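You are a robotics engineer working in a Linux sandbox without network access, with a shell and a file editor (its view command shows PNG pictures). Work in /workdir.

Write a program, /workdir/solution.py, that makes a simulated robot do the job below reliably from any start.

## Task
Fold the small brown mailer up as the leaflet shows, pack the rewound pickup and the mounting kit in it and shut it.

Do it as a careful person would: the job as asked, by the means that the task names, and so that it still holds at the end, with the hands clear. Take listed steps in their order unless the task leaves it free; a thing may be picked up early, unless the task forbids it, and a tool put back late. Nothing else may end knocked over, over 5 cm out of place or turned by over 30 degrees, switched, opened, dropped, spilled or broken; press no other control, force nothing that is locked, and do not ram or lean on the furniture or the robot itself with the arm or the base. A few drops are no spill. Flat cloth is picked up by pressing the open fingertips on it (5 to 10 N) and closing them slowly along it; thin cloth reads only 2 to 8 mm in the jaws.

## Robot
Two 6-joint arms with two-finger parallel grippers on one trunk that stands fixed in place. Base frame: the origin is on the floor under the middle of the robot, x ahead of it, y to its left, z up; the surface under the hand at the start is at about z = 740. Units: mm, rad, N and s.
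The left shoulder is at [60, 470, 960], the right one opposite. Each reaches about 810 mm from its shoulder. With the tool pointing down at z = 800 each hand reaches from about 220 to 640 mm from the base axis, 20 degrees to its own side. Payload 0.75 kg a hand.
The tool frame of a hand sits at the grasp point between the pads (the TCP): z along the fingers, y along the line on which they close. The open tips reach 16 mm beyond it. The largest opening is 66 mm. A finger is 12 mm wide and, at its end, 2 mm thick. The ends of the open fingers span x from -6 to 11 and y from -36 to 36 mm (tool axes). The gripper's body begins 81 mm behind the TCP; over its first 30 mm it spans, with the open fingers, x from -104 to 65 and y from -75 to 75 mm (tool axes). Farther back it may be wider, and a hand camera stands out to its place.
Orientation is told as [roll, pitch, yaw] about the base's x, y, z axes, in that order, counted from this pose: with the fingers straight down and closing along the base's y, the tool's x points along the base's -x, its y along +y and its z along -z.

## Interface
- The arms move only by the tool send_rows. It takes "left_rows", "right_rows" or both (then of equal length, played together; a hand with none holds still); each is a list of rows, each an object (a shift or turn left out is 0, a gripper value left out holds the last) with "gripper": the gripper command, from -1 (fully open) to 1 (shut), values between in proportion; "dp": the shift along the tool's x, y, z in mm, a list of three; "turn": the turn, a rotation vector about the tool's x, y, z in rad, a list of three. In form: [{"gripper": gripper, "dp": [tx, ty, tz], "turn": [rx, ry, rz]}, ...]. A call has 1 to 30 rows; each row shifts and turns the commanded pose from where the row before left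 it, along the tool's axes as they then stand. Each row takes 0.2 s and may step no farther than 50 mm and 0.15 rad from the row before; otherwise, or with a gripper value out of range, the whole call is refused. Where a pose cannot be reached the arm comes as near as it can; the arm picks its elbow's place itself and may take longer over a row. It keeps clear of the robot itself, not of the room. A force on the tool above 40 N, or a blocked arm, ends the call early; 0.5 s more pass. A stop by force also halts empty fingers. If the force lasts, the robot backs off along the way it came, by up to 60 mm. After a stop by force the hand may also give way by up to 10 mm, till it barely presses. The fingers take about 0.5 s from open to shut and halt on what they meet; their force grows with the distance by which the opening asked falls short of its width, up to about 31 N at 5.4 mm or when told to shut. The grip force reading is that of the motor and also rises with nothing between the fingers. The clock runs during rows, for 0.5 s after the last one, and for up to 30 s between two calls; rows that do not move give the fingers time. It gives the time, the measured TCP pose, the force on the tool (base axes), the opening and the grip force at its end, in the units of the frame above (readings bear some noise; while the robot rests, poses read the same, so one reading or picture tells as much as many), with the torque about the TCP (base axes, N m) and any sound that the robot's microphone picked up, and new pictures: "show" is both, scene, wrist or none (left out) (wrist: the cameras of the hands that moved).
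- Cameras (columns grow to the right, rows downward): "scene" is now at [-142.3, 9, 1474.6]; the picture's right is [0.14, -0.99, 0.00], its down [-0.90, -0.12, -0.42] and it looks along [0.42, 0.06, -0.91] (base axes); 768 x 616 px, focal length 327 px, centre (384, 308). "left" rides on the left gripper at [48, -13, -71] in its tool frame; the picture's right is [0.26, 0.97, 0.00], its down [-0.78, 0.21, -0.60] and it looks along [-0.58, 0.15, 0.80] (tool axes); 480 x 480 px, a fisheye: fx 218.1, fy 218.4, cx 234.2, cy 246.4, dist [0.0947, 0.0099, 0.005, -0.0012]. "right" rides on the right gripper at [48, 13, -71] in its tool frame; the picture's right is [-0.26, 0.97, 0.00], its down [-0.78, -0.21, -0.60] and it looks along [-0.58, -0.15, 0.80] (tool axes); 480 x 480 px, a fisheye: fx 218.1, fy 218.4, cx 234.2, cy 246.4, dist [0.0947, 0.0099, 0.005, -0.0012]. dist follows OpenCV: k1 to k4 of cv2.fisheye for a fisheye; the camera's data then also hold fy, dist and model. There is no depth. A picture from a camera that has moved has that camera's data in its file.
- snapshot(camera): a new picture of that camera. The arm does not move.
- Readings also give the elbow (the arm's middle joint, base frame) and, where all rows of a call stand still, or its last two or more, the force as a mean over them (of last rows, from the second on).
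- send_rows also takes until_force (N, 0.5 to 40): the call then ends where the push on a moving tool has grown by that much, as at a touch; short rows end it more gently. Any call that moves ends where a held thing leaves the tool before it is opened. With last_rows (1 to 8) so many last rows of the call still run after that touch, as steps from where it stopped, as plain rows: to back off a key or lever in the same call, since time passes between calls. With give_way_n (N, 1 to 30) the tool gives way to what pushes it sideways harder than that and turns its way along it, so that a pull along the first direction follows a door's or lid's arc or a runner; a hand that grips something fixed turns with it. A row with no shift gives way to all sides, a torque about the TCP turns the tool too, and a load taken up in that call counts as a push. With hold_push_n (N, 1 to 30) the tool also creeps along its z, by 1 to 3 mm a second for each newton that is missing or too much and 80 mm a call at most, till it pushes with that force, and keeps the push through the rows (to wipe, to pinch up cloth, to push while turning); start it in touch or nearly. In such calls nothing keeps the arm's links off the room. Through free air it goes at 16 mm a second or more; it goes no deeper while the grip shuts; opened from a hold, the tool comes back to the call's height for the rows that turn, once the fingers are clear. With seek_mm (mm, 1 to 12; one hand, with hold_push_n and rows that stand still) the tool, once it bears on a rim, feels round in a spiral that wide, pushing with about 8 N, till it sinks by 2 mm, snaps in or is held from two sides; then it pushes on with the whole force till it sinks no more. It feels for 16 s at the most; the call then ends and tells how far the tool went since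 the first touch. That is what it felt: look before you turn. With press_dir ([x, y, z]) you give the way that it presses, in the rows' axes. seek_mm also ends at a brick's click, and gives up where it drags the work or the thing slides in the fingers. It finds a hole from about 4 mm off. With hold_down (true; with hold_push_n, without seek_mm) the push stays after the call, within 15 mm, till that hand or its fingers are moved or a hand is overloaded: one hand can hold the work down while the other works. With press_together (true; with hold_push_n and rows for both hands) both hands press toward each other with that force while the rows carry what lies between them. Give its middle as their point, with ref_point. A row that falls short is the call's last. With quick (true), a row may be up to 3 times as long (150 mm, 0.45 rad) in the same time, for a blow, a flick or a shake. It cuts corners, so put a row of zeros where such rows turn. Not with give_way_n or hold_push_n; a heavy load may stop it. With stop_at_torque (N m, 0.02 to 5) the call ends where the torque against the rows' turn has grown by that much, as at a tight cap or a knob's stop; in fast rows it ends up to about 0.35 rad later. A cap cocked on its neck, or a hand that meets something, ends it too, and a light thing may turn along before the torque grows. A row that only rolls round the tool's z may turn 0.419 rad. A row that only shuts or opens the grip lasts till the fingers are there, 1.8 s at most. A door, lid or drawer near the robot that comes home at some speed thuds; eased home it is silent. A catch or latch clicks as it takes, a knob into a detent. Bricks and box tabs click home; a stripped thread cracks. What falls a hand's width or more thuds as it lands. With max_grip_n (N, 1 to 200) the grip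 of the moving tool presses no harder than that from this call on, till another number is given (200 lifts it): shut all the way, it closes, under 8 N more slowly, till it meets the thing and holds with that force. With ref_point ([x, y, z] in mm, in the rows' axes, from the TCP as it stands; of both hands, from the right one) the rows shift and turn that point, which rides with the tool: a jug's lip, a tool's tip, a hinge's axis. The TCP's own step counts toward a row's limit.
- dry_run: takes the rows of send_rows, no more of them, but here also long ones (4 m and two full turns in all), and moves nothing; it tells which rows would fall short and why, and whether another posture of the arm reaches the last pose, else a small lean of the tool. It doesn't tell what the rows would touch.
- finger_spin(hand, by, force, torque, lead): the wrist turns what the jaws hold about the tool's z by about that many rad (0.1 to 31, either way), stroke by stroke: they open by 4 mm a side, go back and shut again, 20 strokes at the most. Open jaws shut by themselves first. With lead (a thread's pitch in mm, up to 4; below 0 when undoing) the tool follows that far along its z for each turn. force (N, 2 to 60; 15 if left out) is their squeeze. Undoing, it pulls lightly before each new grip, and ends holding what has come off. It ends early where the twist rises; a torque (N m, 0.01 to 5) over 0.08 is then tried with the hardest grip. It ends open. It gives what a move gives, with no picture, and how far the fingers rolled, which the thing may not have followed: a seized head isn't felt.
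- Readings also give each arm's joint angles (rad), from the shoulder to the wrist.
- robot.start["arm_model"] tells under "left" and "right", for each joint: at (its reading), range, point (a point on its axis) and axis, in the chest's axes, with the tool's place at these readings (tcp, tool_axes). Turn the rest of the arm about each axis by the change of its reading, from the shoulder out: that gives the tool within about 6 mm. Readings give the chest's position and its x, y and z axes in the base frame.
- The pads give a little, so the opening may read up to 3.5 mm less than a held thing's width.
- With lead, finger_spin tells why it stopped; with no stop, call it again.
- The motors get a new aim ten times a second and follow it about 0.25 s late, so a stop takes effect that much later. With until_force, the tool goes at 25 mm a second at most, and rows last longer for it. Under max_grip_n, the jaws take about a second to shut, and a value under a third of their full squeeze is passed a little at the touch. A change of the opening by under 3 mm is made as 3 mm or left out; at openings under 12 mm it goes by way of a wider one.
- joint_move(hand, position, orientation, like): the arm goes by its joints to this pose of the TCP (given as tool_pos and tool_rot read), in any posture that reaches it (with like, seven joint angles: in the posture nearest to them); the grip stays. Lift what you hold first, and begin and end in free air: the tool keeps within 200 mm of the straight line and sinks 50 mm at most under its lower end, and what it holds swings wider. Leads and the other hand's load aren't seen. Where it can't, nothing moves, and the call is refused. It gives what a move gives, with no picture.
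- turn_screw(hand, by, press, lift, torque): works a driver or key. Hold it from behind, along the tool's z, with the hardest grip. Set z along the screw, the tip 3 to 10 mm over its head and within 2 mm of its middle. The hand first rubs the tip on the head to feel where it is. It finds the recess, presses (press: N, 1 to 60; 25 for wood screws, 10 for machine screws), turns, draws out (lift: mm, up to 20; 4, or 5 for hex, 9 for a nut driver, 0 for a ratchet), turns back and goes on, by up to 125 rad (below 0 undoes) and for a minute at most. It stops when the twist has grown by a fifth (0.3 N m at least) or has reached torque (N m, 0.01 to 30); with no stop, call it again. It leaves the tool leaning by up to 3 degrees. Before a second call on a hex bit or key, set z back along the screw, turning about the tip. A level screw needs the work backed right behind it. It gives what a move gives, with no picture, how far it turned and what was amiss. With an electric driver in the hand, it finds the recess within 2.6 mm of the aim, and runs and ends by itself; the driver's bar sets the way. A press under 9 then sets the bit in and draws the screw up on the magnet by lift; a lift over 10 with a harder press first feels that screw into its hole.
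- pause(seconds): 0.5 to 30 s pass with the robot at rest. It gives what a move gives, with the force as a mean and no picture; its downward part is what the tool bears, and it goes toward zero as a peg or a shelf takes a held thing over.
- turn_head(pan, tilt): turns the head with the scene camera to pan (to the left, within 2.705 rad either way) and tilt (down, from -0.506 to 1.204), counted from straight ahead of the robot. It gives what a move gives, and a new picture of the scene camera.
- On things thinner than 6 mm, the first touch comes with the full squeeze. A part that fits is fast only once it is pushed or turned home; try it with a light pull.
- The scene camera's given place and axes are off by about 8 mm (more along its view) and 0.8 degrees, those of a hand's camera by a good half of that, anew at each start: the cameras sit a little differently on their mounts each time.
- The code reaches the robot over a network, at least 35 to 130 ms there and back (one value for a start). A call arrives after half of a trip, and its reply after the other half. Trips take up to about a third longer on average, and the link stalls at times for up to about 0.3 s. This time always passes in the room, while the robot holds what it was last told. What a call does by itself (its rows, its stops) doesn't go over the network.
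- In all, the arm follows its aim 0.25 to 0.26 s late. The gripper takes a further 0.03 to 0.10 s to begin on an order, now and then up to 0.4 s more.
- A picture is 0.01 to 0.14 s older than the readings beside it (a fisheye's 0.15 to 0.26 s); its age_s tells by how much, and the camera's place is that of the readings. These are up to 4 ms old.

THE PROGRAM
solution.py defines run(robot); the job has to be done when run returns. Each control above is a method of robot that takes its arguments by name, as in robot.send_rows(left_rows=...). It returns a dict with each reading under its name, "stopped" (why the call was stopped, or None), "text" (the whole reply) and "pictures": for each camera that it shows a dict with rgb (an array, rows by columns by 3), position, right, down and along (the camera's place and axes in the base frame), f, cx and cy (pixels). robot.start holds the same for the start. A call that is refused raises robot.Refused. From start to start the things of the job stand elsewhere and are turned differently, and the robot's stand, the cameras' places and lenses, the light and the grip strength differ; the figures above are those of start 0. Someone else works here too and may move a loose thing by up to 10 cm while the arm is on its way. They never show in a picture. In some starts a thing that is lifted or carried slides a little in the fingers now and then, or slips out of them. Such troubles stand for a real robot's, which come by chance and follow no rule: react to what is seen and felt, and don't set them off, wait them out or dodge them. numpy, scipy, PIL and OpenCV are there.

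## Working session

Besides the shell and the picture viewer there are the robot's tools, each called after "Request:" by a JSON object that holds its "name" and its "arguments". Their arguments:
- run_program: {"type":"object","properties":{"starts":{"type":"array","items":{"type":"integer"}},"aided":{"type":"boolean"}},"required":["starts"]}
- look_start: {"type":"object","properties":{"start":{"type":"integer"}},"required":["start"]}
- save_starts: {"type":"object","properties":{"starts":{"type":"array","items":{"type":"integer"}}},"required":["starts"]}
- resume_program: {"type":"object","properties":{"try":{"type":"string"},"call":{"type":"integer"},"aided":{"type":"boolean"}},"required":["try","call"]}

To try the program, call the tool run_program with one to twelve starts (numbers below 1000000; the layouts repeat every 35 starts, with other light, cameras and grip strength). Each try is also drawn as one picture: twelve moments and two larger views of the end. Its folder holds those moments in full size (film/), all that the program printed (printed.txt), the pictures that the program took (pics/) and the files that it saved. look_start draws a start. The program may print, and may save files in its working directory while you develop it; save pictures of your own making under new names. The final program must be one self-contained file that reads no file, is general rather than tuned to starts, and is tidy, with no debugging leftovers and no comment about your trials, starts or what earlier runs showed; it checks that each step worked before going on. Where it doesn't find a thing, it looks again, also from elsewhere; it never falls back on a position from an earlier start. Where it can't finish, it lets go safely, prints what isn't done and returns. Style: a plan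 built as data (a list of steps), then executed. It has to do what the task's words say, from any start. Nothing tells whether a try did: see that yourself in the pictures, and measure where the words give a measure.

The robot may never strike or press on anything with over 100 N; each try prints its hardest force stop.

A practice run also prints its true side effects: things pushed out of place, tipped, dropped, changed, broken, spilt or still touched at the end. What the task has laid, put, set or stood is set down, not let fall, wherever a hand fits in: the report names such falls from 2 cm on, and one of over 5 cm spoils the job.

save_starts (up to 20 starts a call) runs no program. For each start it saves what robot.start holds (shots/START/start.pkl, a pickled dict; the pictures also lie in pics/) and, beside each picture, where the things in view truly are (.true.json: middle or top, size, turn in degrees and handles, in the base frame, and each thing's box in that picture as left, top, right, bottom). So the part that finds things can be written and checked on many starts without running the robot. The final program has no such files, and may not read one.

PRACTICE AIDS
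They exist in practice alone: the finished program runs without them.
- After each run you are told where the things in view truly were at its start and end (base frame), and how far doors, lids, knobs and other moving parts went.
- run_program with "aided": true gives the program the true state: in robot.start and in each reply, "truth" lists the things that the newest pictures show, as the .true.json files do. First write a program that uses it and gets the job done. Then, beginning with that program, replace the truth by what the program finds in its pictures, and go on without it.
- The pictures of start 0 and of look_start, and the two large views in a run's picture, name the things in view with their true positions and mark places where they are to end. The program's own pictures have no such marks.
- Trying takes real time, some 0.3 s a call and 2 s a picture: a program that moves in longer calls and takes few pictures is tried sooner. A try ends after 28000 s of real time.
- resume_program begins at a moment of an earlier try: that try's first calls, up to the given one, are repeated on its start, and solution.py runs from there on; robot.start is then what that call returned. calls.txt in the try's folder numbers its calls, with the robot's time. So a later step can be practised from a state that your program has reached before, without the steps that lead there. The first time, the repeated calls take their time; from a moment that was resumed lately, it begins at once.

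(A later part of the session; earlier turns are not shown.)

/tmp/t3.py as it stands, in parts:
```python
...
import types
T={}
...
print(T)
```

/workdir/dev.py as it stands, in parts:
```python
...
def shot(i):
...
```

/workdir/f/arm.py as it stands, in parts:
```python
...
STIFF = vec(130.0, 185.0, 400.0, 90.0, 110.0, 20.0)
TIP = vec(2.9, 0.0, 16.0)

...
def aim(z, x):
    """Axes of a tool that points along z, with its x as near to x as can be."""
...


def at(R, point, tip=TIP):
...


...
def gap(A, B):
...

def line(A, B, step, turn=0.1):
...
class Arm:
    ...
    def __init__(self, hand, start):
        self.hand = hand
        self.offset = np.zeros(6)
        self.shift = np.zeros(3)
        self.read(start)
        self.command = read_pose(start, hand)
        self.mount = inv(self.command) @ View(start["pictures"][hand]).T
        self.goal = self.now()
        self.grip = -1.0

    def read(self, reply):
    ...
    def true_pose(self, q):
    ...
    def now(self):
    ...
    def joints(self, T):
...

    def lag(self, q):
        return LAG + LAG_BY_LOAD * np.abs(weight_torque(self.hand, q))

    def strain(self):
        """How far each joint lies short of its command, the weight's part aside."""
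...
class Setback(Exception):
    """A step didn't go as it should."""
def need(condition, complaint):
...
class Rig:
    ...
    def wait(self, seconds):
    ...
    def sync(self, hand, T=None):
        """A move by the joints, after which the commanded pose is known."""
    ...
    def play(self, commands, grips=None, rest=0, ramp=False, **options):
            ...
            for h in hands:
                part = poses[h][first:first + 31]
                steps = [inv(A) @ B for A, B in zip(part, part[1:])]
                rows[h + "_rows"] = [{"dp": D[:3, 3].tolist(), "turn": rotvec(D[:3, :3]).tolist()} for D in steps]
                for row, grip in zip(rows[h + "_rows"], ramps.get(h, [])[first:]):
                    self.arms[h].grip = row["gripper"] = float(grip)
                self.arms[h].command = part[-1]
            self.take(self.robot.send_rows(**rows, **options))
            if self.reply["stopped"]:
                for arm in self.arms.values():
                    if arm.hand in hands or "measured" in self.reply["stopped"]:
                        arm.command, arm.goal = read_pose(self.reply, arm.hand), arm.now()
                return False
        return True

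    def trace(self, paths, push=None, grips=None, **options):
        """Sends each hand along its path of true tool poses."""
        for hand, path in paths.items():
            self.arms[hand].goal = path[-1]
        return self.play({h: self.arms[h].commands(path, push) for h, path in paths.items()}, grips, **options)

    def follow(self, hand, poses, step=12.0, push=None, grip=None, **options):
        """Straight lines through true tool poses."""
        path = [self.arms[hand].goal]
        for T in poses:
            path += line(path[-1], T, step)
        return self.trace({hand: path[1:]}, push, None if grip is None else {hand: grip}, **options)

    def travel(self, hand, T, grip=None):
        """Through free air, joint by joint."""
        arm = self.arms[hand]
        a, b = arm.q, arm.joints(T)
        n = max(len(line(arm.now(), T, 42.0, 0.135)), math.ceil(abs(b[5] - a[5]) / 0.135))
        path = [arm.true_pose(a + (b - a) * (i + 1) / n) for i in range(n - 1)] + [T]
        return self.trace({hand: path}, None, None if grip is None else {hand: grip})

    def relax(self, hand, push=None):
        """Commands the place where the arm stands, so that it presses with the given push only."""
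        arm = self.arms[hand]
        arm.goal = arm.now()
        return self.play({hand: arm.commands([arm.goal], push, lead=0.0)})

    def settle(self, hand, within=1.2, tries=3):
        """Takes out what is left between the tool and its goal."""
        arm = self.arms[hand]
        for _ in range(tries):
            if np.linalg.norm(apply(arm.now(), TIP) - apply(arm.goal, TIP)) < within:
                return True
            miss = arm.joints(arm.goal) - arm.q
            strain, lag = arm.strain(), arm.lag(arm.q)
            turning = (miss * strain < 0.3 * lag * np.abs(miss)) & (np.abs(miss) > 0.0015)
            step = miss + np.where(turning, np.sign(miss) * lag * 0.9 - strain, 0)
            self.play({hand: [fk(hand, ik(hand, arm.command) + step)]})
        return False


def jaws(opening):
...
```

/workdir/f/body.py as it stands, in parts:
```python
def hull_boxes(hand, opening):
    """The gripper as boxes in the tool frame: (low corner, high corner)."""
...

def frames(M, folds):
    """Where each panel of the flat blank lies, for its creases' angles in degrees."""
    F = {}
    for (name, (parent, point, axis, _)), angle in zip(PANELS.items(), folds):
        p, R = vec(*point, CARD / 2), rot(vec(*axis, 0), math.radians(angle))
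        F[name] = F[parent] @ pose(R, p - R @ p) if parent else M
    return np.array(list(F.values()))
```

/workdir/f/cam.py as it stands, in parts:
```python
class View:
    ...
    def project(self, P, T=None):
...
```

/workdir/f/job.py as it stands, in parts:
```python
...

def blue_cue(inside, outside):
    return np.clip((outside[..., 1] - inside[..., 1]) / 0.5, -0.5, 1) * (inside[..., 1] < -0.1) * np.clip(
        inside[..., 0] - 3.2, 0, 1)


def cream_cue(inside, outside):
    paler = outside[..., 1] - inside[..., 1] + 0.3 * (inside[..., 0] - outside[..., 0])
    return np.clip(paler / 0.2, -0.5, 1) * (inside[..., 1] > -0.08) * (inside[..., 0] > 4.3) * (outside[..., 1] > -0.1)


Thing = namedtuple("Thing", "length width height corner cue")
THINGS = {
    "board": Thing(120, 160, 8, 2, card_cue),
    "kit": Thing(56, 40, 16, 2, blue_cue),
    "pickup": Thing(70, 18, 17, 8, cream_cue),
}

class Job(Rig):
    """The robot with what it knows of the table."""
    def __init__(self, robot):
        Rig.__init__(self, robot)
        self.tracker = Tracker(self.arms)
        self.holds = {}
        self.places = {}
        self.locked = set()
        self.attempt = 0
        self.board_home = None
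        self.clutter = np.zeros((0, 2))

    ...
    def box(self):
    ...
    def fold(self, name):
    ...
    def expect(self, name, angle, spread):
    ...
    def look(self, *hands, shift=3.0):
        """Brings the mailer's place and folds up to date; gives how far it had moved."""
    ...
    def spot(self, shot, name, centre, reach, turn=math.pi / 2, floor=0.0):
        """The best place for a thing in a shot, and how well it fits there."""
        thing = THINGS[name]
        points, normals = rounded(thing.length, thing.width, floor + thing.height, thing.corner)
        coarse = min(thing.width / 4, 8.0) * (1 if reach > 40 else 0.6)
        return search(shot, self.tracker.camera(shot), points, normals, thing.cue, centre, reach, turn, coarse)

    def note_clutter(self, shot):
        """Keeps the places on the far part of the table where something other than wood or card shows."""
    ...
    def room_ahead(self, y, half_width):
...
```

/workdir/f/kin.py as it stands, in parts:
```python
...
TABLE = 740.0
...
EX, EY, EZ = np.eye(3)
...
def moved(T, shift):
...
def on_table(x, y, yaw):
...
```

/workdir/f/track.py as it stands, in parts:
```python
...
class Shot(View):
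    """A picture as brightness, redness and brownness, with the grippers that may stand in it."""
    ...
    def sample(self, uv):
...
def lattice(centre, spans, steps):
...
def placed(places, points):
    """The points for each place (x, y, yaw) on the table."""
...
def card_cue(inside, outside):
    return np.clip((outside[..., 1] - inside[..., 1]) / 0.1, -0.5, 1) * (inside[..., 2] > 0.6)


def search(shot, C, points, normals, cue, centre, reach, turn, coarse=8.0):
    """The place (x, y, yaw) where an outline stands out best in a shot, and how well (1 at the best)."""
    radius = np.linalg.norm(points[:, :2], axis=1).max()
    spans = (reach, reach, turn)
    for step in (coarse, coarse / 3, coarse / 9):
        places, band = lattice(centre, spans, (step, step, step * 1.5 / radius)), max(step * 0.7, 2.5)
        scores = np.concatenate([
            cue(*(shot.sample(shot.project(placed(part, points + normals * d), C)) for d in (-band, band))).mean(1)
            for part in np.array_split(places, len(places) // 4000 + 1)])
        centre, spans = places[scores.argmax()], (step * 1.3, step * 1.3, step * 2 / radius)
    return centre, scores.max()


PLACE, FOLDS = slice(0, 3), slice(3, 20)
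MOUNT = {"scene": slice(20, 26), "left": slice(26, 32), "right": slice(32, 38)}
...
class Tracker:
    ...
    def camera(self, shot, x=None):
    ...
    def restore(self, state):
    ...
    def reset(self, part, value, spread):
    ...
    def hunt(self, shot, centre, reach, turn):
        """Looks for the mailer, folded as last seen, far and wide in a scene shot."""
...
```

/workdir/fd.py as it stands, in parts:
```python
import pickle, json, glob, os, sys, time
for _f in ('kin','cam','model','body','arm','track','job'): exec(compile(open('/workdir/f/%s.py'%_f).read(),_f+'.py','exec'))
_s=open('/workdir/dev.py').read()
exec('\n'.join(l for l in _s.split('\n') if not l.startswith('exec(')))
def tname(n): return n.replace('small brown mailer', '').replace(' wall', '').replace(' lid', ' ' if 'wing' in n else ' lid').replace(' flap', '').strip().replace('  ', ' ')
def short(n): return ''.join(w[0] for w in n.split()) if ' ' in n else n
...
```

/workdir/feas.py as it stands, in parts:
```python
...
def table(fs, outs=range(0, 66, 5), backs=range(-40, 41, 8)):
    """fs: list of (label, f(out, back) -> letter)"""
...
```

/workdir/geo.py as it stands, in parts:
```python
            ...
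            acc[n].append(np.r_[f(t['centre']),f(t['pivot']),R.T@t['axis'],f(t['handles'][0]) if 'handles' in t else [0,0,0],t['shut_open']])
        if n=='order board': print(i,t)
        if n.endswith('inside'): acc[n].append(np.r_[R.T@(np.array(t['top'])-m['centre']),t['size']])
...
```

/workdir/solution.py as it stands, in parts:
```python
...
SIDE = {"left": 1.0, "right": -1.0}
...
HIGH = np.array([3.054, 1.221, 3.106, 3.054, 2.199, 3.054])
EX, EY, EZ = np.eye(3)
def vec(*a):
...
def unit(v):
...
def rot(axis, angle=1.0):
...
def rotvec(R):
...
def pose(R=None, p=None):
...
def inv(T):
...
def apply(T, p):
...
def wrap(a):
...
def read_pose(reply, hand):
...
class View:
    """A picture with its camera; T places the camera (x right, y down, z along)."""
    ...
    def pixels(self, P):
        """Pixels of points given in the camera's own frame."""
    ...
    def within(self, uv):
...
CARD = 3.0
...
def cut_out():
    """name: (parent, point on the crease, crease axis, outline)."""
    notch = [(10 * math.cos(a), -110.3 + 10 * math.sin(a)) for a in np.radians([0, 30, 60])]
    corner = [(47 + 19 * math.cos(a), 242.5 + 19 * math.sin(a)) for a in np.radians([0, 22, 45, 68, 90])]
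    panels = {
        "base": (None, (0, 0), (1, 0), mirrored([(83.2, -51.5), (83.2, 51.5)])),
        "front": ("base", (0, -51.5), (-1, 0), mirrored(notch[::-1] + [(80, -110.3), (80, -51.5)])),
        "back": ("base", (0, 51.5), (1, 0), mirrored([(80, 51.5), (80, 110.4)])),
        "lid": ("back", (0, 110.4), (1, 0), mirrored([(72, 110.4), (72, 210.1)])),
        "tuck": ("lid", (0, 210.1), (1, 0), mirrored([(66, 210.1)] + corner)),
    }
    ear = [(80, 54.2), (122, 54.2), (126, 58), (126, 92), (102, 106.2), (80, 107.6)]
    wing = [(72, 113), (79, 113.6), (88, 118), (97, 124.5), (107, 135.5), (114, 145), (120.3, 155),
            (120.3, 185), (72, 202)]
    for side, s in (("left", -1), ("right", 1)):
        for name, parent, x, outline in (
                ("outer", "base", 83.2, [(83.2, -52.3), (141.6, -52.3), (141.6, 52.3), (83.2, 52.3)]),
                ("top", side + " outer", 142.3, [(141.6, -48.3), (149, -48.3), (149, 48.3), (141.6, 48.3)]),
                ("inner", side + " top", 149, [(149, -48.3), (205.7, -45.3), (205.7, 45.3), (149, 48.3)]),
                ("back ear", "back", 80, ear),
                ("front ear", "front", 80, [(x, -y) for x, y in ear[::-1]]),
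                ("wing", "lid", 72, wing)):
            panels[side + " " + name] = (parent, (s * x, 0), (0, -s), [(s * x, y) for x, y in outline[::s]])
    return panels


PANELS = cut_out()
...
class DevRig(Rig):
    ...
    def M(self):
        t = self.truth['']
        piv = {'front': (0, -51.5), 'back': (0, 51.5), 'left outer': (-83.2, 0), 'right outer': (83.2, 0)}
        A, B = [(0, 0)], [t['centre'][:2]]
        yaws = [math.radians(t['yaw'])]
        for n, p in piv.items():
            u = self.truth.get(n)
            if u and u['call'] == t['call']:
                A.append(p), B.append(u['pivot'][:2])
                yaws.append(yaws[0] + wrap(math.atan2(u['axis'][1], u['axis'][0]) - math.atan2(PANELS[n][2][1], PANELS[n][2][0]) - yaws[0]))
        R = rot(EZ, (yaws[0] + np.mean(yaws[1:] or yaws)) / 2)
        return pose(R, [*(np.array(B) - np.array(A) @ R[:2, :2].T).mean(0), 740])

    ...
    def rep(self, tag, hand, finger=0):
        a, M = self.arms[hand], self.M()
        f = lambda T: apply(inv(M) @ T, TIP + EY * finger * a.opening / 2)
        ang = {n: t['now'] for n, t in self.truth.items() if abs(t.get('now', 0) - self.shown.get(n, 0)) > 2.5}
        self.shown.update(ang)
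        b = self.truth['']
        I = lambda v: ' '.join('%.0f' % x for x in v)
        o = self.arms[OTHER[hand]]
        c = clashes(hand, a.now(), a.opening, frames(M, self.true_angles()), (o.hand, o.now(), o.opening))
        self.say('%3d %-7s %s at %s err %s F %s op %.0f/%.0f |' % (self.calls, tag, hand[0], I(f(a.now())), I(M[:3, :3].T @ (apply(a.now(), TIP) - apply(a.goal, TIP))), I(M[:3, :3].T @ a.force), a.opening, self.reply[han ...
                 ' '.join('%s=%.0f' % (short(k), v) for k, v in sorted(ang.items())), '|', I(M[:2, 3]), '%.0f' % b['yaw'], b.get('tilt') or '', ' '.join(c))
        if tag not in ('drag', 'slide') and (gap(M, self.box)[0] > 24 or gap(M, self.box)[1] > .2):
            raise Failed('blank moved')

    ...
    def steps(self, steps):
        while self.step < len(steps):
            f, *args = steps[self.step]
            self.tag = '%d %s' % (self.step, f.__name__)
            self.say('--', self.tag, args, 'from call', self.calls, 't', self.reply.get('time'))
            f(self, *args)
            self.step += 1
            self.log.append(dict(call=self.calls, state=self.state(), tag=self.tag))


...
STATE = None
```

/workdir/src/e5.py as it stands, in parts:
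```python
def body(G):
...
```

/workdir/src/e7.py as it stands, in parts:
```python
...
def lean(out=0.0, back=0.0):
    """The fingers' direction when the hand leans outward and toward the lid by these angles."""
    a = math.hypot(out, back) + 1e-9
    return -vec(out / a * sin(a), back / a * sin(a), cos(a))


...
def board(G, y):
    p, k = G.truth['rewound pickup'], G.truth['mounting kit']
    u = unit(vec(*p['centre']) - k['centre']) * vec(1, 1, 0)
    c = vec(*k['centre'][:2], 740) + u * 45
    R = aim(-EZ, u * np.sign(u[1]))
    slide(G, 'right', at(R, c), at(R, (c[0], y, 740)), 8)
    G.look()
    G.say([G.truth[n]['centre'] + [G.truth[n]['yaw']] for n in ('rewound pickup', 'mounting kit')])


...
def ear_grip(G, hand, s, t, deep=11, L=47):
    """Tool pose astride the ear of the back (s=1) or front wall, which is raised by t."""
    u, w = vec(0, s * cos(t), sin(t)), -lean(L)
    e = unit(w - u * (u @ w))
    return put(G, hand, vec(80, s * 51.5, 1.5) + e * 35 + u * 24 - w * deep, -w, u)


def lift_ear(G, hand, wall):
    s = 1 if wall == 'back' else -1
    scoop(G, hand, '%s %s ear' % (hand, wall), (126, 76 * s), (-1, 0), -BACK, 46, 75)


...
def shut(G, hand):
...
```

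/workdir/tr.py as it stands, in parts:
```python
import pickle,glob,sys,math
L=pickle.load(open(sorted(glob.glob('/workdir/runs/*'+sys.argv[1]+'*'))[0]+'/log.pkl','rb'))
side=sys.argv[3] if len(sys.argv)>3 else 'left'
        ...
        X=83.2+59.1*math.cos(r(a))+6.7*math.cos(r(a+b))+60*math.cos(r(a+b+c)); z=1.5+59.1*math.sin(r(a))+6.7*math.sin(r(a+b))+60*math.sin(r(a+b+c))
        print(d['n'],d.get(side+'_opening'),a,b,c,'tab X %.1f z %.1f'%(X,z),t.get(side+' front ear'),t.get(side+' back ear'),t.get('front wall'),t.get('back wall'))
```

```bash
cd /workdir; python3 - <<'E'
p='/workdir/f/job.py';s=open(p).read()
a=s.index('def blue_cue');b=s.index('Thing = ')
s=s[:a]+'''def blue_cue(inside, outside):
    return np.tanh((outside[..., 1] - inside[..., 1]) / 0.5) * (inside[..., 2] < 0.25) * (outside[..., 2] > 0.3)


def cream_cue(inside, outside):
    paler = outside[..., 1] - inside[..., 1] + 0.7 * np.minimum(inside[..., 0] - outside[..., 0], 0.5)
    return np.tanh(paler / 0.4) * (inside[..., 1] > -0.08) * (inside[..., 0] > 4.3) * (outside[..., 1] > -0.1)


'''+s[b:]
s=s.replace('"length width height corner cue"','"length width height corner side cue"').replace('8, 2, card','8, 2, 4, card').replace('16, 2, blue','16, 2, 14, blue').replace('17, 8, cream','17, 8, 0, cream')
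s=s.replace('''        coarse = min(thing''','''        C = self.tracker.camera(shot)
        coarse = min(thing''').replace("return search(shot, self.tracker.camera(shot), points, normals, thing.cue, centre, reach, turn, coarse)","return search(shot, C, points, normals, thing.cue, centre, reach, turn, coarse, thing.side)")
open(p,'w').write(s)
p='/workdir/f/track.py';s=open(p).read()
s=s.replace("np.clip((outside[..., 1] - inside[..., 1]) / 0.1, -0.5, 1)","np.tanh((outside[..., 1] - inside[..., 1]) / 0.1)")
a=s.index('def search');b=s.index('PLACE, FOLDS')
s=s[:a]+'''def search(shot, C, points, normals, cue, centre, reach, turn, coarse, side=0.0):
    """The place (x, y, yaw) where an outline stands out best in a shot, and how well (1 at the best).

    Toward the camera the outline lies lower by side, for the thing's side shows there."""
    radius = np.linalg.norm(points[:, :2], axis=1).max()
    spans = (reach, reach, turn)

    def contrast(places, band):
        inside, outside = (placed(places, points + normals * d) for d in (-band, band))
        low = EZ * side * (np.sum((outside - inside) * (C[:3, 3] - inside), axis=-1, keepdims=True) > 0)
        return cue(shot.sample(shot.project(inside - low, C)), shot.sample(shot.project(outside - low, C))).mean(1)

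    for step in (coarse, coarse / 3, coarse / 9):
        places = lattice(centre, spans, (step, step, step * 1.5 / radius))
        scores = np.concatenate([contrast(part, max(step * 0.7, 3.0))
                                 for part in np.array_split(places, len(places) // 4000 + 1)])
        centre, spans = places[scores.argmax()], (step * 1.3, step * 1.3, step * 2 / radius)
    return centre, scores.max()


'''+s[b:]
open(p,'w').write(s)
E
python3 /tmp/t3.py
```

```text
0  b 4 2 -0 (0.74) k 3 3 -0 (0.37) p -2 3 -1 (0.76) | 1  b 2 3 0 (0.84) k 5 1 -0 (0.42) p 0 -0 0 (0.85)
2  b 1 2 1 (0.70) k 4 -1 4 (0.31) p 0 2 -1 (0.72) | 3  b 1 3 -0 (0.83) k 5 2 -2 (0.36) p -5 4 -1 (0.68)
4  b 2 2 -0 (0.79) k 4 1 1 (0.39) p -4 2 1 (0.81) | 5  b 1 2 1 (0.75) k 2 2 -0 (0.42) p 0 6 0 (0.81)
6  b -0 3 -1 (0.77) k -0 3 0 (0.42) p 0 0 -1 (0.82) | 7  b 2 2 -1 (0.72) k 1 2 -0 (0.32) p -3 0 -0 (0.74)
8  b 3 2 -0 (0.82) k 3 1 -1 (0.45) p -3 0 1 (0.80) | 9  b -1 2 -1 (0.78) k -0 1 1 (0.46) p 0 2 0 (0.85)
10  b 1 3 -0 (0.73) k 1 3 -0 (0.44) p 1 2 2 (0.74) | 11  b 2 2 0 (0.71) k 2 2 2 (0.42) p -2 1 2 (0.70)
12  b 0 4 1 (0.78) k 1 2 1 (0.46) p -0 0 0 (0.86) | 13  b 1 1 0 (0.72) k 3 2 1 (0.36) p -2 6 -0 (0.80)
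14  b 3 2 0 (0.74) k 2 3 2 (0.35) p -2 4 0 (0.79) | 15  b 0 3 -0 (0.71) k 2 2 0 (0.37) p 0 0 1 (0.76)
16  b 0 2 1 (0.60) k 3 3 1 (0.41) p 0 1 -1 (0.79) | 17  b 3 3 1 (0.70) k 7 3 -0 (0.29) p 1 6 1 (0.79)
18  b 0 2 0 (0.69) k 6 1 -4 (0.32) p 0 4 2 (0.72) | 19  b 2 4 0 (0.68) k 2 3 0 (0.31) p -2 2 1 (0.70)
20  b -1 1 -0 (0.79) k 2 -1 -1 (0.36) p 0 3 0 (0.83) | 21  b -1 2 0 (0.85) k 6 2 1 (0.35) p 0 2 -0 (0.76)
22  b 2 3 -0 (0.66) k 4 -0 0 (0.39) p -2 0 -1 (0.70) | 23  b 3 2 -1 (0.90) k 5 2 -1 (0.35) p -3 2 1 (0.71)
24  b 2 4 0 (0.89) k 1 3 -0 (0.36) p -4 2 1 (0.75) | 25  b 1 1 0 (0.81) k 5 1 -2 (0.40) p -4 4 1 (0.78)
26  b 3 3 1 (0.77) k 5 0 -0 (0.38) p -2 0 1 (0.82) | 27  b 1 3 -0 (0.76) k 2 2 1 (0.39) p 1 1 -0 (0.77)
28  b -1 2 -0 (0.77) k 3 1 -1 (0.40) p -2 6 1 (0.81) | 29  b 2 2 0 (0.80) k 6 1 -0 (0.36) p 2 6 0 (0.71)
30  b 4 3 0 (0.71) k 2 2 -2 (0.44) p -4 2 -0 (0.74) | 31  b 3 1 -0 (0.75) k 1 1 -1 (0.37) p -4 0 -0 (0.81)
32  b 1 2 -0 (0.65) k 3 3 1 (0.39) p -1 6 -1 (0.74) | 33  b 3 2 -0 (0.76) k 4 3 -0 (0.32) p -3 3 1 (0.77)
34  b 1 1 0 (0.80) k 4 1 2 (0.38) p -2 4 -1 (0.80) | {'board': 0.8138983249664307, 'kit': 0.2668733596801758, 'pickup': 1.64593505859375}
```

```bash
cd /workdir; sed -i 's/16, 2, 14, blue/16, 2, 8, blue/' f/job.py
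python3 - <<'E'
p='/workdir/f/job.py';s=open(p).read()
s=s.replace('corner side cue"','corner side cue enough"').replace('card_cue),\n','card_cue, 0.45),\n').replace('blue_cue),\n','blue_cue, 0.2),\n').replace('cream_cue),\n','cream_cue, 0.5),\n')
open(p,'w').write(s)
p='/workdir/f/arm.py';s=open(p).read()
a=s.index('''            if self.reply["stopped"]:''');b=s.index('    def trace')
s=s[:a]+'''            if self.reply["stopped"]:
                for arm in self.arms.values():
                    if arm.hand in hands or "measured" in self.reply["stopped"]:
                        arm.command, arm.goal = read_pose(self.reply, arm.hand), arm.now()
                raise Setback("a move was stopped: " + self.reply["stopped"])

'''+s[b:]
s=s.replace('return self.play(','self.play(').replace('return self.trace(','self.trace(')
s=s.replace('''                return True
            miss''','''                return
            miss''').replace('''+ step)]})
        return False
''','''+ step)]})
''')
s=s.replace('''    def lag(self, q):''','''    def can_take(self, T, margin=25.0):
        """Whether the arm reaches a pose at ease, with the gripper clear of the robot's base plate."""
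        q = self.joints(T)
        if gap(self.true_pose(q), T)[0] > 1 or np.any(q < EASY_LOW) or np.any(q > HIGH - 0.06):
            return False
        corners = apply(T, hull_corners(self.hand))
        return np.maximum(corners[:, 0] - PLATE_FRONT, corners[:, 2] - PLATE_TOP).min() > margin

    def lag(self, q):''')
s=s.replace('''TIP = vec(''','''EASY_LOW = vec(-2.9, -1.7, 0.35, -2.9, 0.2, -2.99)
PLATE_FRONT, PLATE_TOP = 170.0, 833.0
TIP = vec(''')
s=s.replace('''        self.trace({hand: path}, None, None if grip is None else {hand: grip})

    def relax''','''        self.trace({hand: path}, None, None if grip is None else {hand: grip})
        if np.abs(arm.strain()).max() > 0.06:
            self.wait(0.5)
            if np.abs(arm.strain()).max() > 0.05:
                self.sync(hand)
                self.follow(hand, [T])

    def relax''')
open(p,'w').write(s)
p='/workdir/f/body.py';s=open(p).read()
s=s.replace('''def frames(''','''def hull_corners(hand):
    return np.array([corner for box in hull_boxes(hand, 66)[:4] for corner in itertools.product(*box.T)])


def frames(''')
open(p,'w').write(s)
E
cat > f/skills.py <<'E'


OUT, BACK, UP = EX, EY, EZ
OTHER = {"left": "right", "right": "left"}
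SQUARE = -math.pi / 2
STATION_Y = 18.0
BOARD_ASIDE_Y = -345.0
SET_TIME = 10.0


def cos(degrees):
    return math.cos(math.radians(degrees))


def sin(degrees):
    return math.sin(math.radians(degrees))


def lean(out=0.0, back=0.0):
    """The fingers' direction when the hand leans outward and toward the lid by these angles."""
    a = math.hypot(out, back) + 1e-9
    return -vec(out / a * sin(a), back / a * sin(a), cos(a))


def own(job, hand, v):
    """A direction told in the mailer's frame, with X toward the hand's own side."""
    return job.box[:3, :3] @ (np.asarray(v, float) * vec(-SIDE[hand], 1, 1))


def put(job, hand, point, z, x, finger=None, opening=0.0):
    """The tool's pose with its tip, or that of the finger on one side, at a point told as for own()."""
    R = aim(own(job, hand, z), own(job, hand, x))
    tip = TIP if finger is None else TIP + EY * np.sign(R[:, 1] @ own(job, hand, finger)) * opening / 2
    return at(R, job.box[:3, 3] + own(job, hand, point), tip)


def drawn_back(T, distance):
    return moved(T, -T[:3, 2] * distance)


def parking(hand):
    return at(aim(-EZ, -EY * SIDE[hand]), (330, 480 * SIDE[hand], 930))


def park(job, hand):
    let_go(job, hand)
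    if gap(job.arms[hand].goal, parking(hand))[0] > 45:
        job.travel(hand, parking(hand), grip=-1)


def ready(job, hand, x):
    """Brings a hand beside the mailer, rolled for what comes next, where its camera sees that side."""
    let_go(job, hand)
    T = put(job, hand, (190, -10, 120), lean(20), x)
    if max(np.divide(gap(job.arms[hand].goal, T), (15, 0.1))) > 1:
        job.travel(hand, T)


def inspect(job, hand, x, shift=3.0):
    ready(job, hand, x)
    job.look(hand, shift=shift)


def overview(job, hand, x, y):
    """Brings a hand to where its camera sees a place on the table from above."""
    R = aim(vec(0, -0.3 * SIDE[hand], -1), EY * SIDE[hand])
    job.travel(hand, at(R, (np.clip(x, 330, 440), np.clip(y * SIDE[hand] + 120, 100, 480) * SIDE[hand], 900)), grip=-1)


def find(job, name, centre, reach, floor=0.0):
    """Looks for a thing with the scene camera, and then with the right hand's."""
    for camera in ("scene", "right"):
        if camera == "right":
            overview(job, camera, *centre[:2])
        place, fit = job.spot(job.shoot(camera)[0], name, centre, reach, floor=floor)
        if fit > THINGS[name].enough:
            job.places[name] = place
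            return place
    raise Setback("the %s wasn't found" % name)


def survey(job):
    for hand in SIDE:
        job.sync(hand, parking(hand))
    cameras = ["left", "scene"] if job.attempt else ["scene"]
    if job.attempt:
        overview(job, "left", 380, 100 * job.attempt)
    shots, fresh = job.shoot(*cameras), job.tracker.state()
    job.tracker.hunt(shots[0], (380, 150, SQUARE), 260, 1.2)
    if job.tracker.update(shots, tries=6) < 0.5:
        job.tracker.restore(fresh)
        raise Setback("the flat mailer wasn't found")
    find(job, "board", (400, -170, 0), 230)
    job.note_clutter(shots[-1])


def viewpoint(job, hand, R, shot):
    """The place from which a hand, turned this way, sees most of the blank from near by."""
    arm, rim = job.arms[hand], apply(job.box, RIM_POINT[~RIM_CREASE][::5])
    far_limit = job.room_ahead(100, 300) - 55

    def worth(T):
        corners = apply(T, hull_corners(hand))
        if corners[:, 0].max() > far_limit or corners[:, 2].min() < TABLE + 60 or not arm.can_take(T, 55):
            return 0.0
        points = apply(inv(T @ arm.mount), rim)
        uv = shot.pixels(points)
        return np.sum((shot.within(uv) & (uv[:, 1] < 225)) / np.maximum(np.linalg.norm(points, axis=1), 200))

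    poses = [at(R, (x, y * SIDE[hand], z)) for x, y, z in lattice((380, 140, 850), (90, 200, 25), (30, 40, 25))]
    best = max(poses, key=worth)
    return best if worth(best) > 0.04 else None


def calibrate(job, hand):
    """Learns where the arm truly is from its camera's views of the flat blank."""
    views = [(15, 0, OUT), (30, -20, OUT), (45, 5, -BACK), (5, 15, -BACK), (45, 0, -OUT), (40, -10, BACK), (5, -20, BACK)]
    park(job, OTHER[hand])
    job.look()
    mirror, lens = rot(EZ, SQUARE) @ np.diag([-SIDE[hand], 1, 1]), View(job.robot.start["pictures"][hand])
    tracker, before, good = job.tracker, job.tracker.state(), 0
    for out, back, x in views[job.attempt:] + views[:job.attempt]:
        T = viewpoint(job, hand, aim(mirror @ lean(out, back), mirror @ x), lens)
        if T is None:
            continue
        job.travel(hand, T, grip=-1)
        guess, shots = tracker.state(), job.shoot(hand)
        if tracker.update(shots, tries=10 if good < 2 else 2) > 0.55:
            good += 1
        else:
            tracker.restore(guess)
            job.look()
    if good < 4:
        tracker.restore(before)
        raise Setback("the %s camera's views don't fit the mailer" % hand)


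def slide(job, hand, A, B, top):
    """Presses the open fingertips on something flat and draws it from A to B, poses at the table's level."""
    job.follow(hand, [moved(A, EZ * (top + 10))], step=15)
    job.follow(hand, [moved(A, EZ * (top - 3))], step=5)
    beyond = unit(B[:3, 3] - A[:3, 3]) * 6
    job.follow(hand, [moved(B, EZ * (top - 2) + beyond)], step=10, push=-EZ * 8)
    job.follow(hand, [moved(B, EZ * (top + 70))], step=25)


def free_spot(job, R):
    """The point near the board's middle where the open fingertips have most room between the goods."""
    board = on_table(*job.places["board"])

    def room(point):
        tips, rooms = point + np.outer((-34, 34), R[:, 1]), [18.0]
        for name in ("kit", "pickup"):
            if name in job.places:
                local = np.abs(apply(inv(on_table(*job.places[name])), tips))[:, :2]
                size = vec(THINGS[name].length + 10, THINGS[name].width) / 2
                rooms.append(np.linalg.norm(np.maximum(local - size, 0), axis=1).min())
        return min(rooms) - 0.1 * np.linalg.norm(point - board[:3, 3])

    return max((apply(board, (0, y, 0)) for y in range(-60, 61, 3)), key=room)


def shift_board(job, goal, within):
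    arm = job.arms["right"]
    for _ in range(4):
        park(job, "right")
        place = find(job, "board", job.places["board"], 130)
        turn = 0.0 if len(goal) < 3 else wrap(2 * (goal[2] - place[2])) / 2
        if math.dist(place[:2], goal[:2]) < within and abs(turn) < 0.2:
            return
        for name in {"kit", "pickup"} - job.done:
            find(job, name, place, 170, floor=THINGS["board"].height)
        carry = on_table(*goal[:2], place[2] + turn) @ inv(on_table(*place))
        axes = [aim(vec(-0.1, 0.2, -1), on_table(*place)[:3, 1] * s) for s in (1, -1)]
        choices = [at(R, free_spot(job, R)) for R in axes]
        choices = [A for A in choices if arm.can_take(A, 15) and arm.can_take(carry @ A, 15)]
        need(choices, "the board is out of reach")
        A = min(choices, key=lambda A: abs(arm.joints(A)[5]))
        job.travel("right", moved(A, EZ * 55), grip=-1)
        job.board_home = place if job.board_home is None else job.board_home
        slide(job, "right", A, carry @ A, THINGS["board"].height)
        job.places["board"] = vec(*goal[:2], place[2] + turn)
    raise Setback("the board didn't go where it should")


def set_board_aside(job):
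    shift_board(job, (min(400.0, job.room_ahead(BOARD_ASIDE_Y, 100) - 110), BOARD_ASIDE_Y), 20)


def station_x(job, flat):
    """How far out to work: as far as the front wall needs, but with the flat lid short of what stands there."""
    room = job.room_ahead(STATION_Y, 120)
    wanted = np.clip(room - 315, 385, 398)
    return np.clip(room - 278, 305, wanted) if flat else wanted


def station(job, flat=False):
    """Drags the unfinished mailer to where both hands can work on it."""
    goal = on_table(station_x(job, flat), STATION_Y, SQUARE)
    pin = (103, 80) if flat else (140, 0)

    def press(hand, M, height):
        R = aim(vec(0, -0.55 * SIDE[hand], -1), -EY * SIDE[hand])
        return at(R, apply(M, (-SIDE[hand] * pin[0], pin[1], height)))

    for tries in range(6):
        distance, turn = gap(job.box, goal)
        if distance < 8 + 2 * tries and turn < 0.04 + 0.01 * tries:
            return
        for hand in SIDE:
            let_go(job, hand)
        if all(job.arms[hand].can_take(press(hand, job.box, 2)) for hand in SIDE):
            for hand in SIDE:
                if gap(job.arms[OTHER[hand]].goal, press(hand, job.box, 30))[0] < 190:
                    park(job, OTHER[hand])
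                job.travel(hand, press(hand, job.box, 30), grip=1)
            if job.look(*SIDE) > 12:
                continue
            job.trace({hand: line(job.arms[hand].goal, press(hand, job.box, 2), 6) for hand in SIDE})
            path = line(job.box, moved(goal, unit(goal[:3, 3] - job.box[:3, 3]) * 7), 8, 0.04)
            job.trace({hand: [press(hand, M, 3) for M in path] for hand in SIDE}, -EZ * 6)
            job.trace({hand: line(job.arms[hand].goal, press(hand, goal, 50), 20) for hand in SIDE})
            job.tracker.reset(PLACE, (*goal[:2, 3], SQUARE), (3, 3, 0.03))
            job.look(*SIDE, shift=9)
        else:
            hand = "left" if job.box[1, 3] > 0 else "right"
            park(job, OTHER[hand])
            A = at(aim(vec(0, -0.3 * SIDE[hand], -1), -EY * SIDE[hand]), apply(job.box, (0, 45 * flat, 0)))
            shift = goal[:3, 3] + EY * 50 * SIDE[hand] - job.box[:3, 3]
            job.travel(hand, moved(A, EZ * 90), grip=-1)
            slide(job, hand, A, moved(A, shift), CARD)
            job.tracker.x[:2] += shift[:2] * 0.9
            job.look(hand, shift=20)
    raise Setback("the mailer didn't go where it should")


def centre_blank(job):
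    job.look()
    station(job, flat=True)


PRESS_SPOTS = {
    "base, back": (69, 15, 47, 60),
    "base, front": (69, -27, 47, 46),
    "base, middle": (69, 0, 49, 30),
    "flap": (134, 0, 44, 60),
}


def hold_down(job, spot, hand="right"):
    """Presses the mailer on the table with two fingertips set apart."""
    if job.holds.get(hand) == spot:
        return
    X, Y, out, opening = PRESS_SPOTS[spot]
    if hand in job.holds:
        let_go(job, hand, 15)
    else:
        ready(job, hand, OUT)
    low = 5.5 * sin(out)
    P = lambda height: put(job, hand, (X, Y, height + low), lean(out), OUT)
    job.travel(hand, drawn_back(P(10), 25), grip=jaws(opening))
    need(job.look(OTHER[hand]) < 15, "the mailer has moved")
    job.follow(hand, [P(10), P(2)], step=6)
    job.holds[hand] = spot
    job.relax(hand, -EZ * 20)
    need(apply(job.arms[hand].now(), TIP)[2] < TABLE + 9 + low, "the hand didn't come down on the card")


def hold_front(job, hand, x):
    """Pinches the front wall, sets the box square at x, and holds it down there."""
    if job.holds.get(hand) == "front wall":
        return
    P = lambda: put(job, hand, (38, -53, 48), lean(45), -OUT)
    inspect(job, hand, -OUT)
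    job.travel(hand, moved(P(), EZ * 40), grip=jaws(24))
    need(job.look(hand) < 12, "the mailer has moved")
    job.follow(hand, [P()], step=8)
    job.holds[hand] = "front wall"
    job.play({}, {hand: 1}, rest=3)
    distance, turn = gap(job.box, on_table(x, STATION_Y, SQUARE))
    if distance > 14 or turn > 0.07:
        job.tracker.reset(PLACE, (x, STATION_Y, SQUARE), (6, 6, 0.03))
        job.follow(hand, [P()], step=8)
    job.relax(hand, -EZ * 10)


def backstop_path(job, hand):
    P = lambda off: put(job, hand, (24, 58 + off, 38), lean(52, 29), OUT)
    return [moved(P(0), own(job, hand, (170, -20, 70))), moved(P(20), own(job, hand, (70, 0, 20))), P(15), P(-1)]


def let_go(job, hand, far=70.0):
    hold, arm = job.holds.pop(hand, None), job.arms[hand]
    if hold == "front wall":
        job.relax(hand)
        job.play({}, {hand: jaws(13)}, rest=1)
        job.follow(hand, [drawn_back(moved(arm.goal, EZ * up), back) for up, back in ((15, 15), (20, 100))], step=15)
    elif hold == "back wall":
        job.follow(hand, backstop_path(job, hand)[-2::-1], step=15)
    elif hold:
        job.follow(hand, [drawn_back(moved(arm.goal, EZ * 10), back) for back in (0, far)], step=20)


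def scoop(job, hand, panel, edge, radius, x, top=75.0):
    """The outer finger presses on a flat flap's cut edge and takes it up along its arc by friction."""
    arm, grip, press = job.arms[hand], 42, 11 + job.attempt
    P = lambda p, opening=grip: put(job, hand, vec(*edge, 0) + p, lean(4), x, OUT, opening)
    outward = lambda t: OUT * cos(t) + UP * sin(t)
    arc = lambda t, less: outward(t) * (radius - less) - OUT * radius
    job.travel(hand, P(UP * 25 + OUT * 5, 66), grip=-1)
    job.look(hand)
    job.follow(hand, [P(UP * height + OUT * 5, 66) for height in (10, -2)], step=4)
    job.relax(hand, -EZ * 4)
    job.play({}, {hand: jaws(grip)}, rest=1)
    job.follow(hand, [P(arc(0, press) - UP * 2)], step=6)
    job.expect(panel, 15, 12)
    lifted = angle = 0.0
    while angle < top:
        lifted += min(3 + lifted / 6, 10)
        angle = math.degrees(lifted / radius)
        job.follow(hand, [P(arc(angle, np.interp(angle, [20, 70], [press, press / 2])))], step=4)
        if angle < 30 and (arm.now()[:3, 3] - arm.goal[:3, 3]) @ own(job, hand, outward(angle)) < 2.5:
            break
    job.follow(hand, [P(arc(angle, -12)), P(arc(angle, -12) + UP * 15)], step=8)
    job.expect(panel, max(0.45 * (angle - 11), 0), 14)
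    inspect(job, hand, x)


def lift_ear(job, wall):
    """Bends up the left ear of a wall, so that the jaws get round it."""
    ear, s = "left %s ear" % wall, 1 if wall == "back" else -1
    if job.attempt:
        job.look()
    station(job, flat=wall == "back")
    for _ in range(5):
        if job.fold(ear) > 20 or job.fold(wall) > 15:
            return
        ready(job, "left", -BACK)
        hold_down(job, "base, " + wall)
        scoop(job, "left", ear, (126, 76 * s), 46, -BACK)
    raise Setback("the ear didn't come up")


def raise_wall(job, wall):
    """Takes a wall by its ear and folds it far over, so that it stands when it springs back."""
    hand, ear, s = "left", "left %s ear" % wall, 1 if wall == "back" else -1

    def P(angle, deep=11):
        along, out = vec(0, s * cos(angle), sin(angle)), -lean(47)
        across = unit(out - along * (along @ out))
        return put(job, hand, vec(80, s * 51.5, 1.5) + across * 35 + along * 27 - out * deep, -out, along)

    if job.attempt:
        inspect(job, hand, -BACK, shift=8)
    if job.fold(wall) > 62:
        return
    if job.attempt:
        lift_ear(job, wall)
    hold_down(job, "flap")
    start = max(job.fold(wall), 0)
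    job.travel(hand, moved(P(start, -35), EZ * 10), grip=jaws(26 + start / 3))
    job.follow(hand, [P(start, -22), P(start)], step=8)
    job.play({}, {hand: 1}, rest=3)
    for name, angle, spread in ((wall, 45, 20), (ear, 15, 14), ("right %s ear" % wall, 0, 8)):
        job.expect(name, angle, spread)
    job.follow(hand, [P(angle) for angle in np.arange(start + 5, 179, 7.5)], step=6)
    job.wait(SET_TIME)
    job.follow(hand, [P(angle) for angle in np.linspace(170, 88, 7)], step=6)
    job.play({}, {hand: jaws(30)}, rest=1)
    job.follow(hand, [P(88, -60)], step=20)
    job.expect(wall, 60, 28)
    inspect(job, hand, -BACK, shift=6)
    need(job.fold(wall) > 62, "the wall didn't stay up")


def steady(job, hand):
    """The other hand holds the mailer for work on this hand's side."""
    if hand == "right":
        park_or_ready = job.holds.get("left") != "front wall"
        if park_or_ready:
            let_go(job, "right")
        hold_front(job, "left", station_x(job, False))
    elif "right" not in job.holds:
        job.look()
        station(job)
        ready(job, "left", BACK)
        hold_down(job, "flap")


def fold_ear(job, hand, wall):
    """Sweeps a standing wall's ear in, well past square."""
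    s, ear = 1 if wall == "back" else -1, "%s %s ear" % (hand, wall)

    def P(angle):
        t = job.fold(wall) + np.interp(angle, [10, 50, 110, 140], [0, 5, 5, -2])
        up, inward = vec(0, s * cos(t), sin(t)), vec(0, -s * sin(t), cos(t))
        along, behind = OUT * cos(angle) + inward * sin(angle), OUT * sin(angle) - inward * cos(angle)
        point = vec(80, s * 51.5, 1.5) + up * 13 + along * 35 + behind * (2.5 + 4.5 * abs(cos(angle)))
        return put(job, hand, point, lean(45, -np.interp(angle, [30, 130], [0, 17]) * (s > 0)), BACK)

    steady(job, hand)
    inspect(job, hand, BACK)
    for far in (146, 156, 164):
        if job.fold(ear) > 68:
            return
        start = min(job.fold(ear), 60) - 28
        job.travel(hand, drawn_back(P(start), 50), grip=1)
        job.follow(hand, [P(start)], step=12)
        job.expect(ear, 60, 28)
        job.follow(hand, [P(angle) for angle in np.linspace(start, far, 14)[1:]], step=8)
        job.wait(SET_TIME)
        job.follow(hand, [P(angle) for angle in np.linspace(far, 70, 6)] + [drawn_back(P(70), 70)], step=15)
        inspect(job, hand, BACK)
    need(job.fold(ear) > 60, "the ear didn't stay in")


def square_wall(job, wall):
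    """Nudges a wall that has sprung back until it stands nearly upright."""
    hand = "left"

    def P(angle, off):
        if wall == "front":
            return put(job, hand, (66, -51.5 - 42 * cos(angle) - off, 42), lean(45, -5), BACK)
        return put(job, hand, (104, 51.5 + 112 * cos(angle) + off, 112), lean(45), BACK)

    steady(job, hand)
    for far in (95, 99, 104) if wall == "back" else (98, 104, 111):
        start = job.fold(wall)
        if start > 84.5:
            return
        job.travel(hand, drawn_back(P(start, 23), 50), grip=1)
        job.follow(hand, [P(start, 23), P(far, 7)], step=8)
        job.expect(wall, 85, 6)
        job.wait(3)
        job.follow(hand, [P(90, 23), drawn_back(P(90, 23), 50)], step=12)
        inspect(job, hand, BACK)
    need(job.fold(wall) > 80, "the wall doesn't stand upright")


def side_folds(job, hand):
    return np.cumsum([job.fold(hand + part) for part in (" outer", " top", " inner")])


def astride_side(job, hand, X, z, out, front, opening=0.0):
    """The tool's pose with the tip of the inner finger at (X, z)."""
    return put(job, hand, (X, front / 5, z), lean(out, -front), -BACK, -OUT, opening)


def work_side(job, hand, waypoints):
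    for waypoint in waypoints:
        job.follow(hand, [astride_side(job, hand, *waypoint)], step=5, grip=jaws(waypoint[-1]), ramp=True)
        need(gap(job.arms[hand].now(), job.arms[hand].goal)[0] < 17, "the side wall is stuck")


def lift_side(job, hand):
    steady(job, hand)
    ready(job, hand, BACK)
    if hand == "left":
        hold_down(job, "base, middle")
    for _ in range(5):
        if side_folds(job, hand)[2] > 17:
            return
        job.expect(hand + " top", 3, 5)
        scoop(job, hand, hand + " inner", (205.7, -22), 60, BACK)
    raise Setback("the side flap didn't come up")


def seat_side(job, hand):
    """Squeezes the doubled wall and strokes it down from inside, which takes its tab into the slot."""
    P = lambda *waypoint: astride_side(job, hand, *waypoint)
    work_side(job, hand, [(67, 44, 8, 20, 24), (65, 24, 0, 26, 24)])
    job.wait(SET_TIME)
    z, push = apply(job.arms[hand].now(), TIP)[2] - TABLE, own(job, hand, OUT) * 10
    job.follow(hand, [P(73, z + 4, 0, 26, 12)], step=1, grip=1, ramp=True, rest=3)
    job.follow(hand, [P(75, z + 2, -4, 26, 24)], step=2, grip=jaws(24), ramp=True, push=push)
    job.follow(hand, [P(75, 6, -4, 26, 24)], step=3, push=push)
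    job.follow(hand, [P(67, 12, 0, 26, 24), P(67, 75, 0, 26, 24)], step=10)


def roll_side(job, hand):
    """Raises a side, rolls it over the ears and locks it."""
    P = lambda *waypoint: astride_side(job, hand, *waypoint)
    if job.attempt:
        inspect(job, hand, BACK, shift=8)
        lift_side(job, hand)
    clicks, (outer, top, inner) = job.clicks, side_folds(job, hand)
    if outer < 75 or inner < 230:
        X = 89.2 + 59.1 * cos(outer) + 6.7 * cos(top) + 59 * cos(inner)
        z = max(59.1 * sin(outer) + 6.7 * sin(top) + 59 * sin(inner) - 23.5, 7)
        job.travel(hand, P(X + 30, z + 40, 47, 0), grip=1)
        job.follow(hand, [P(X, z, 47, 0)])
        for part, angle in ((" outer", 45), (" top", 35), (" inner", 65)):
            job.expect(hand + part, angle, 20)
        job.follow(hand, [P(185, 13, 47, 0), P(152, 19, 47, 0), P(141, 42, 45, 0), P(119, 63, 38, 0)], step=7)
        work_side(job, hand, [(96, 71, 28, 0, 14), (80, 72, 22, 5, 28), (71, 68, 20, 8, 28), (68, 60, 17, 11, 25),
                              (68, 52, 14, 14, 24)])
    else:
        job.travel(hand, P(67, 85, 8, 20, 24), grip=jaws(24))
    for _ in range(3):
        seat_side(job, hand)
        if job.clicks > clicks:
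            break
        job.follow(hand, [P(62, 70, 30, 12, 46), P(66, 47, 30, 12, 46)], step=6, grip=jaws(46))
        job.relax(hand, -EZ * 12)
        job.follow(hand, [P(62, 75, 30, 12, 46)], step=10)
        if job.clicks > clicks:
            break
        job.follow(hand, [P(67, 75, 8, 20, 24)], grip=jaws(24))
    for name, angle in ((" outer", 90), (" top", 82), (" inner", 100), (" back ear", 90), (" front ear", 90)):
        job.expect(hand + name, angle, 2 if job.clicks > clicks else 6)
    inspect(job, hand, -BACK, shift=5)
    need(job.clicks > clicks, "the side's tab didn't click into its slot")


def fold_wing(job, hand, x):
    """Sweeps a wing of the standing lid round, well past square."""
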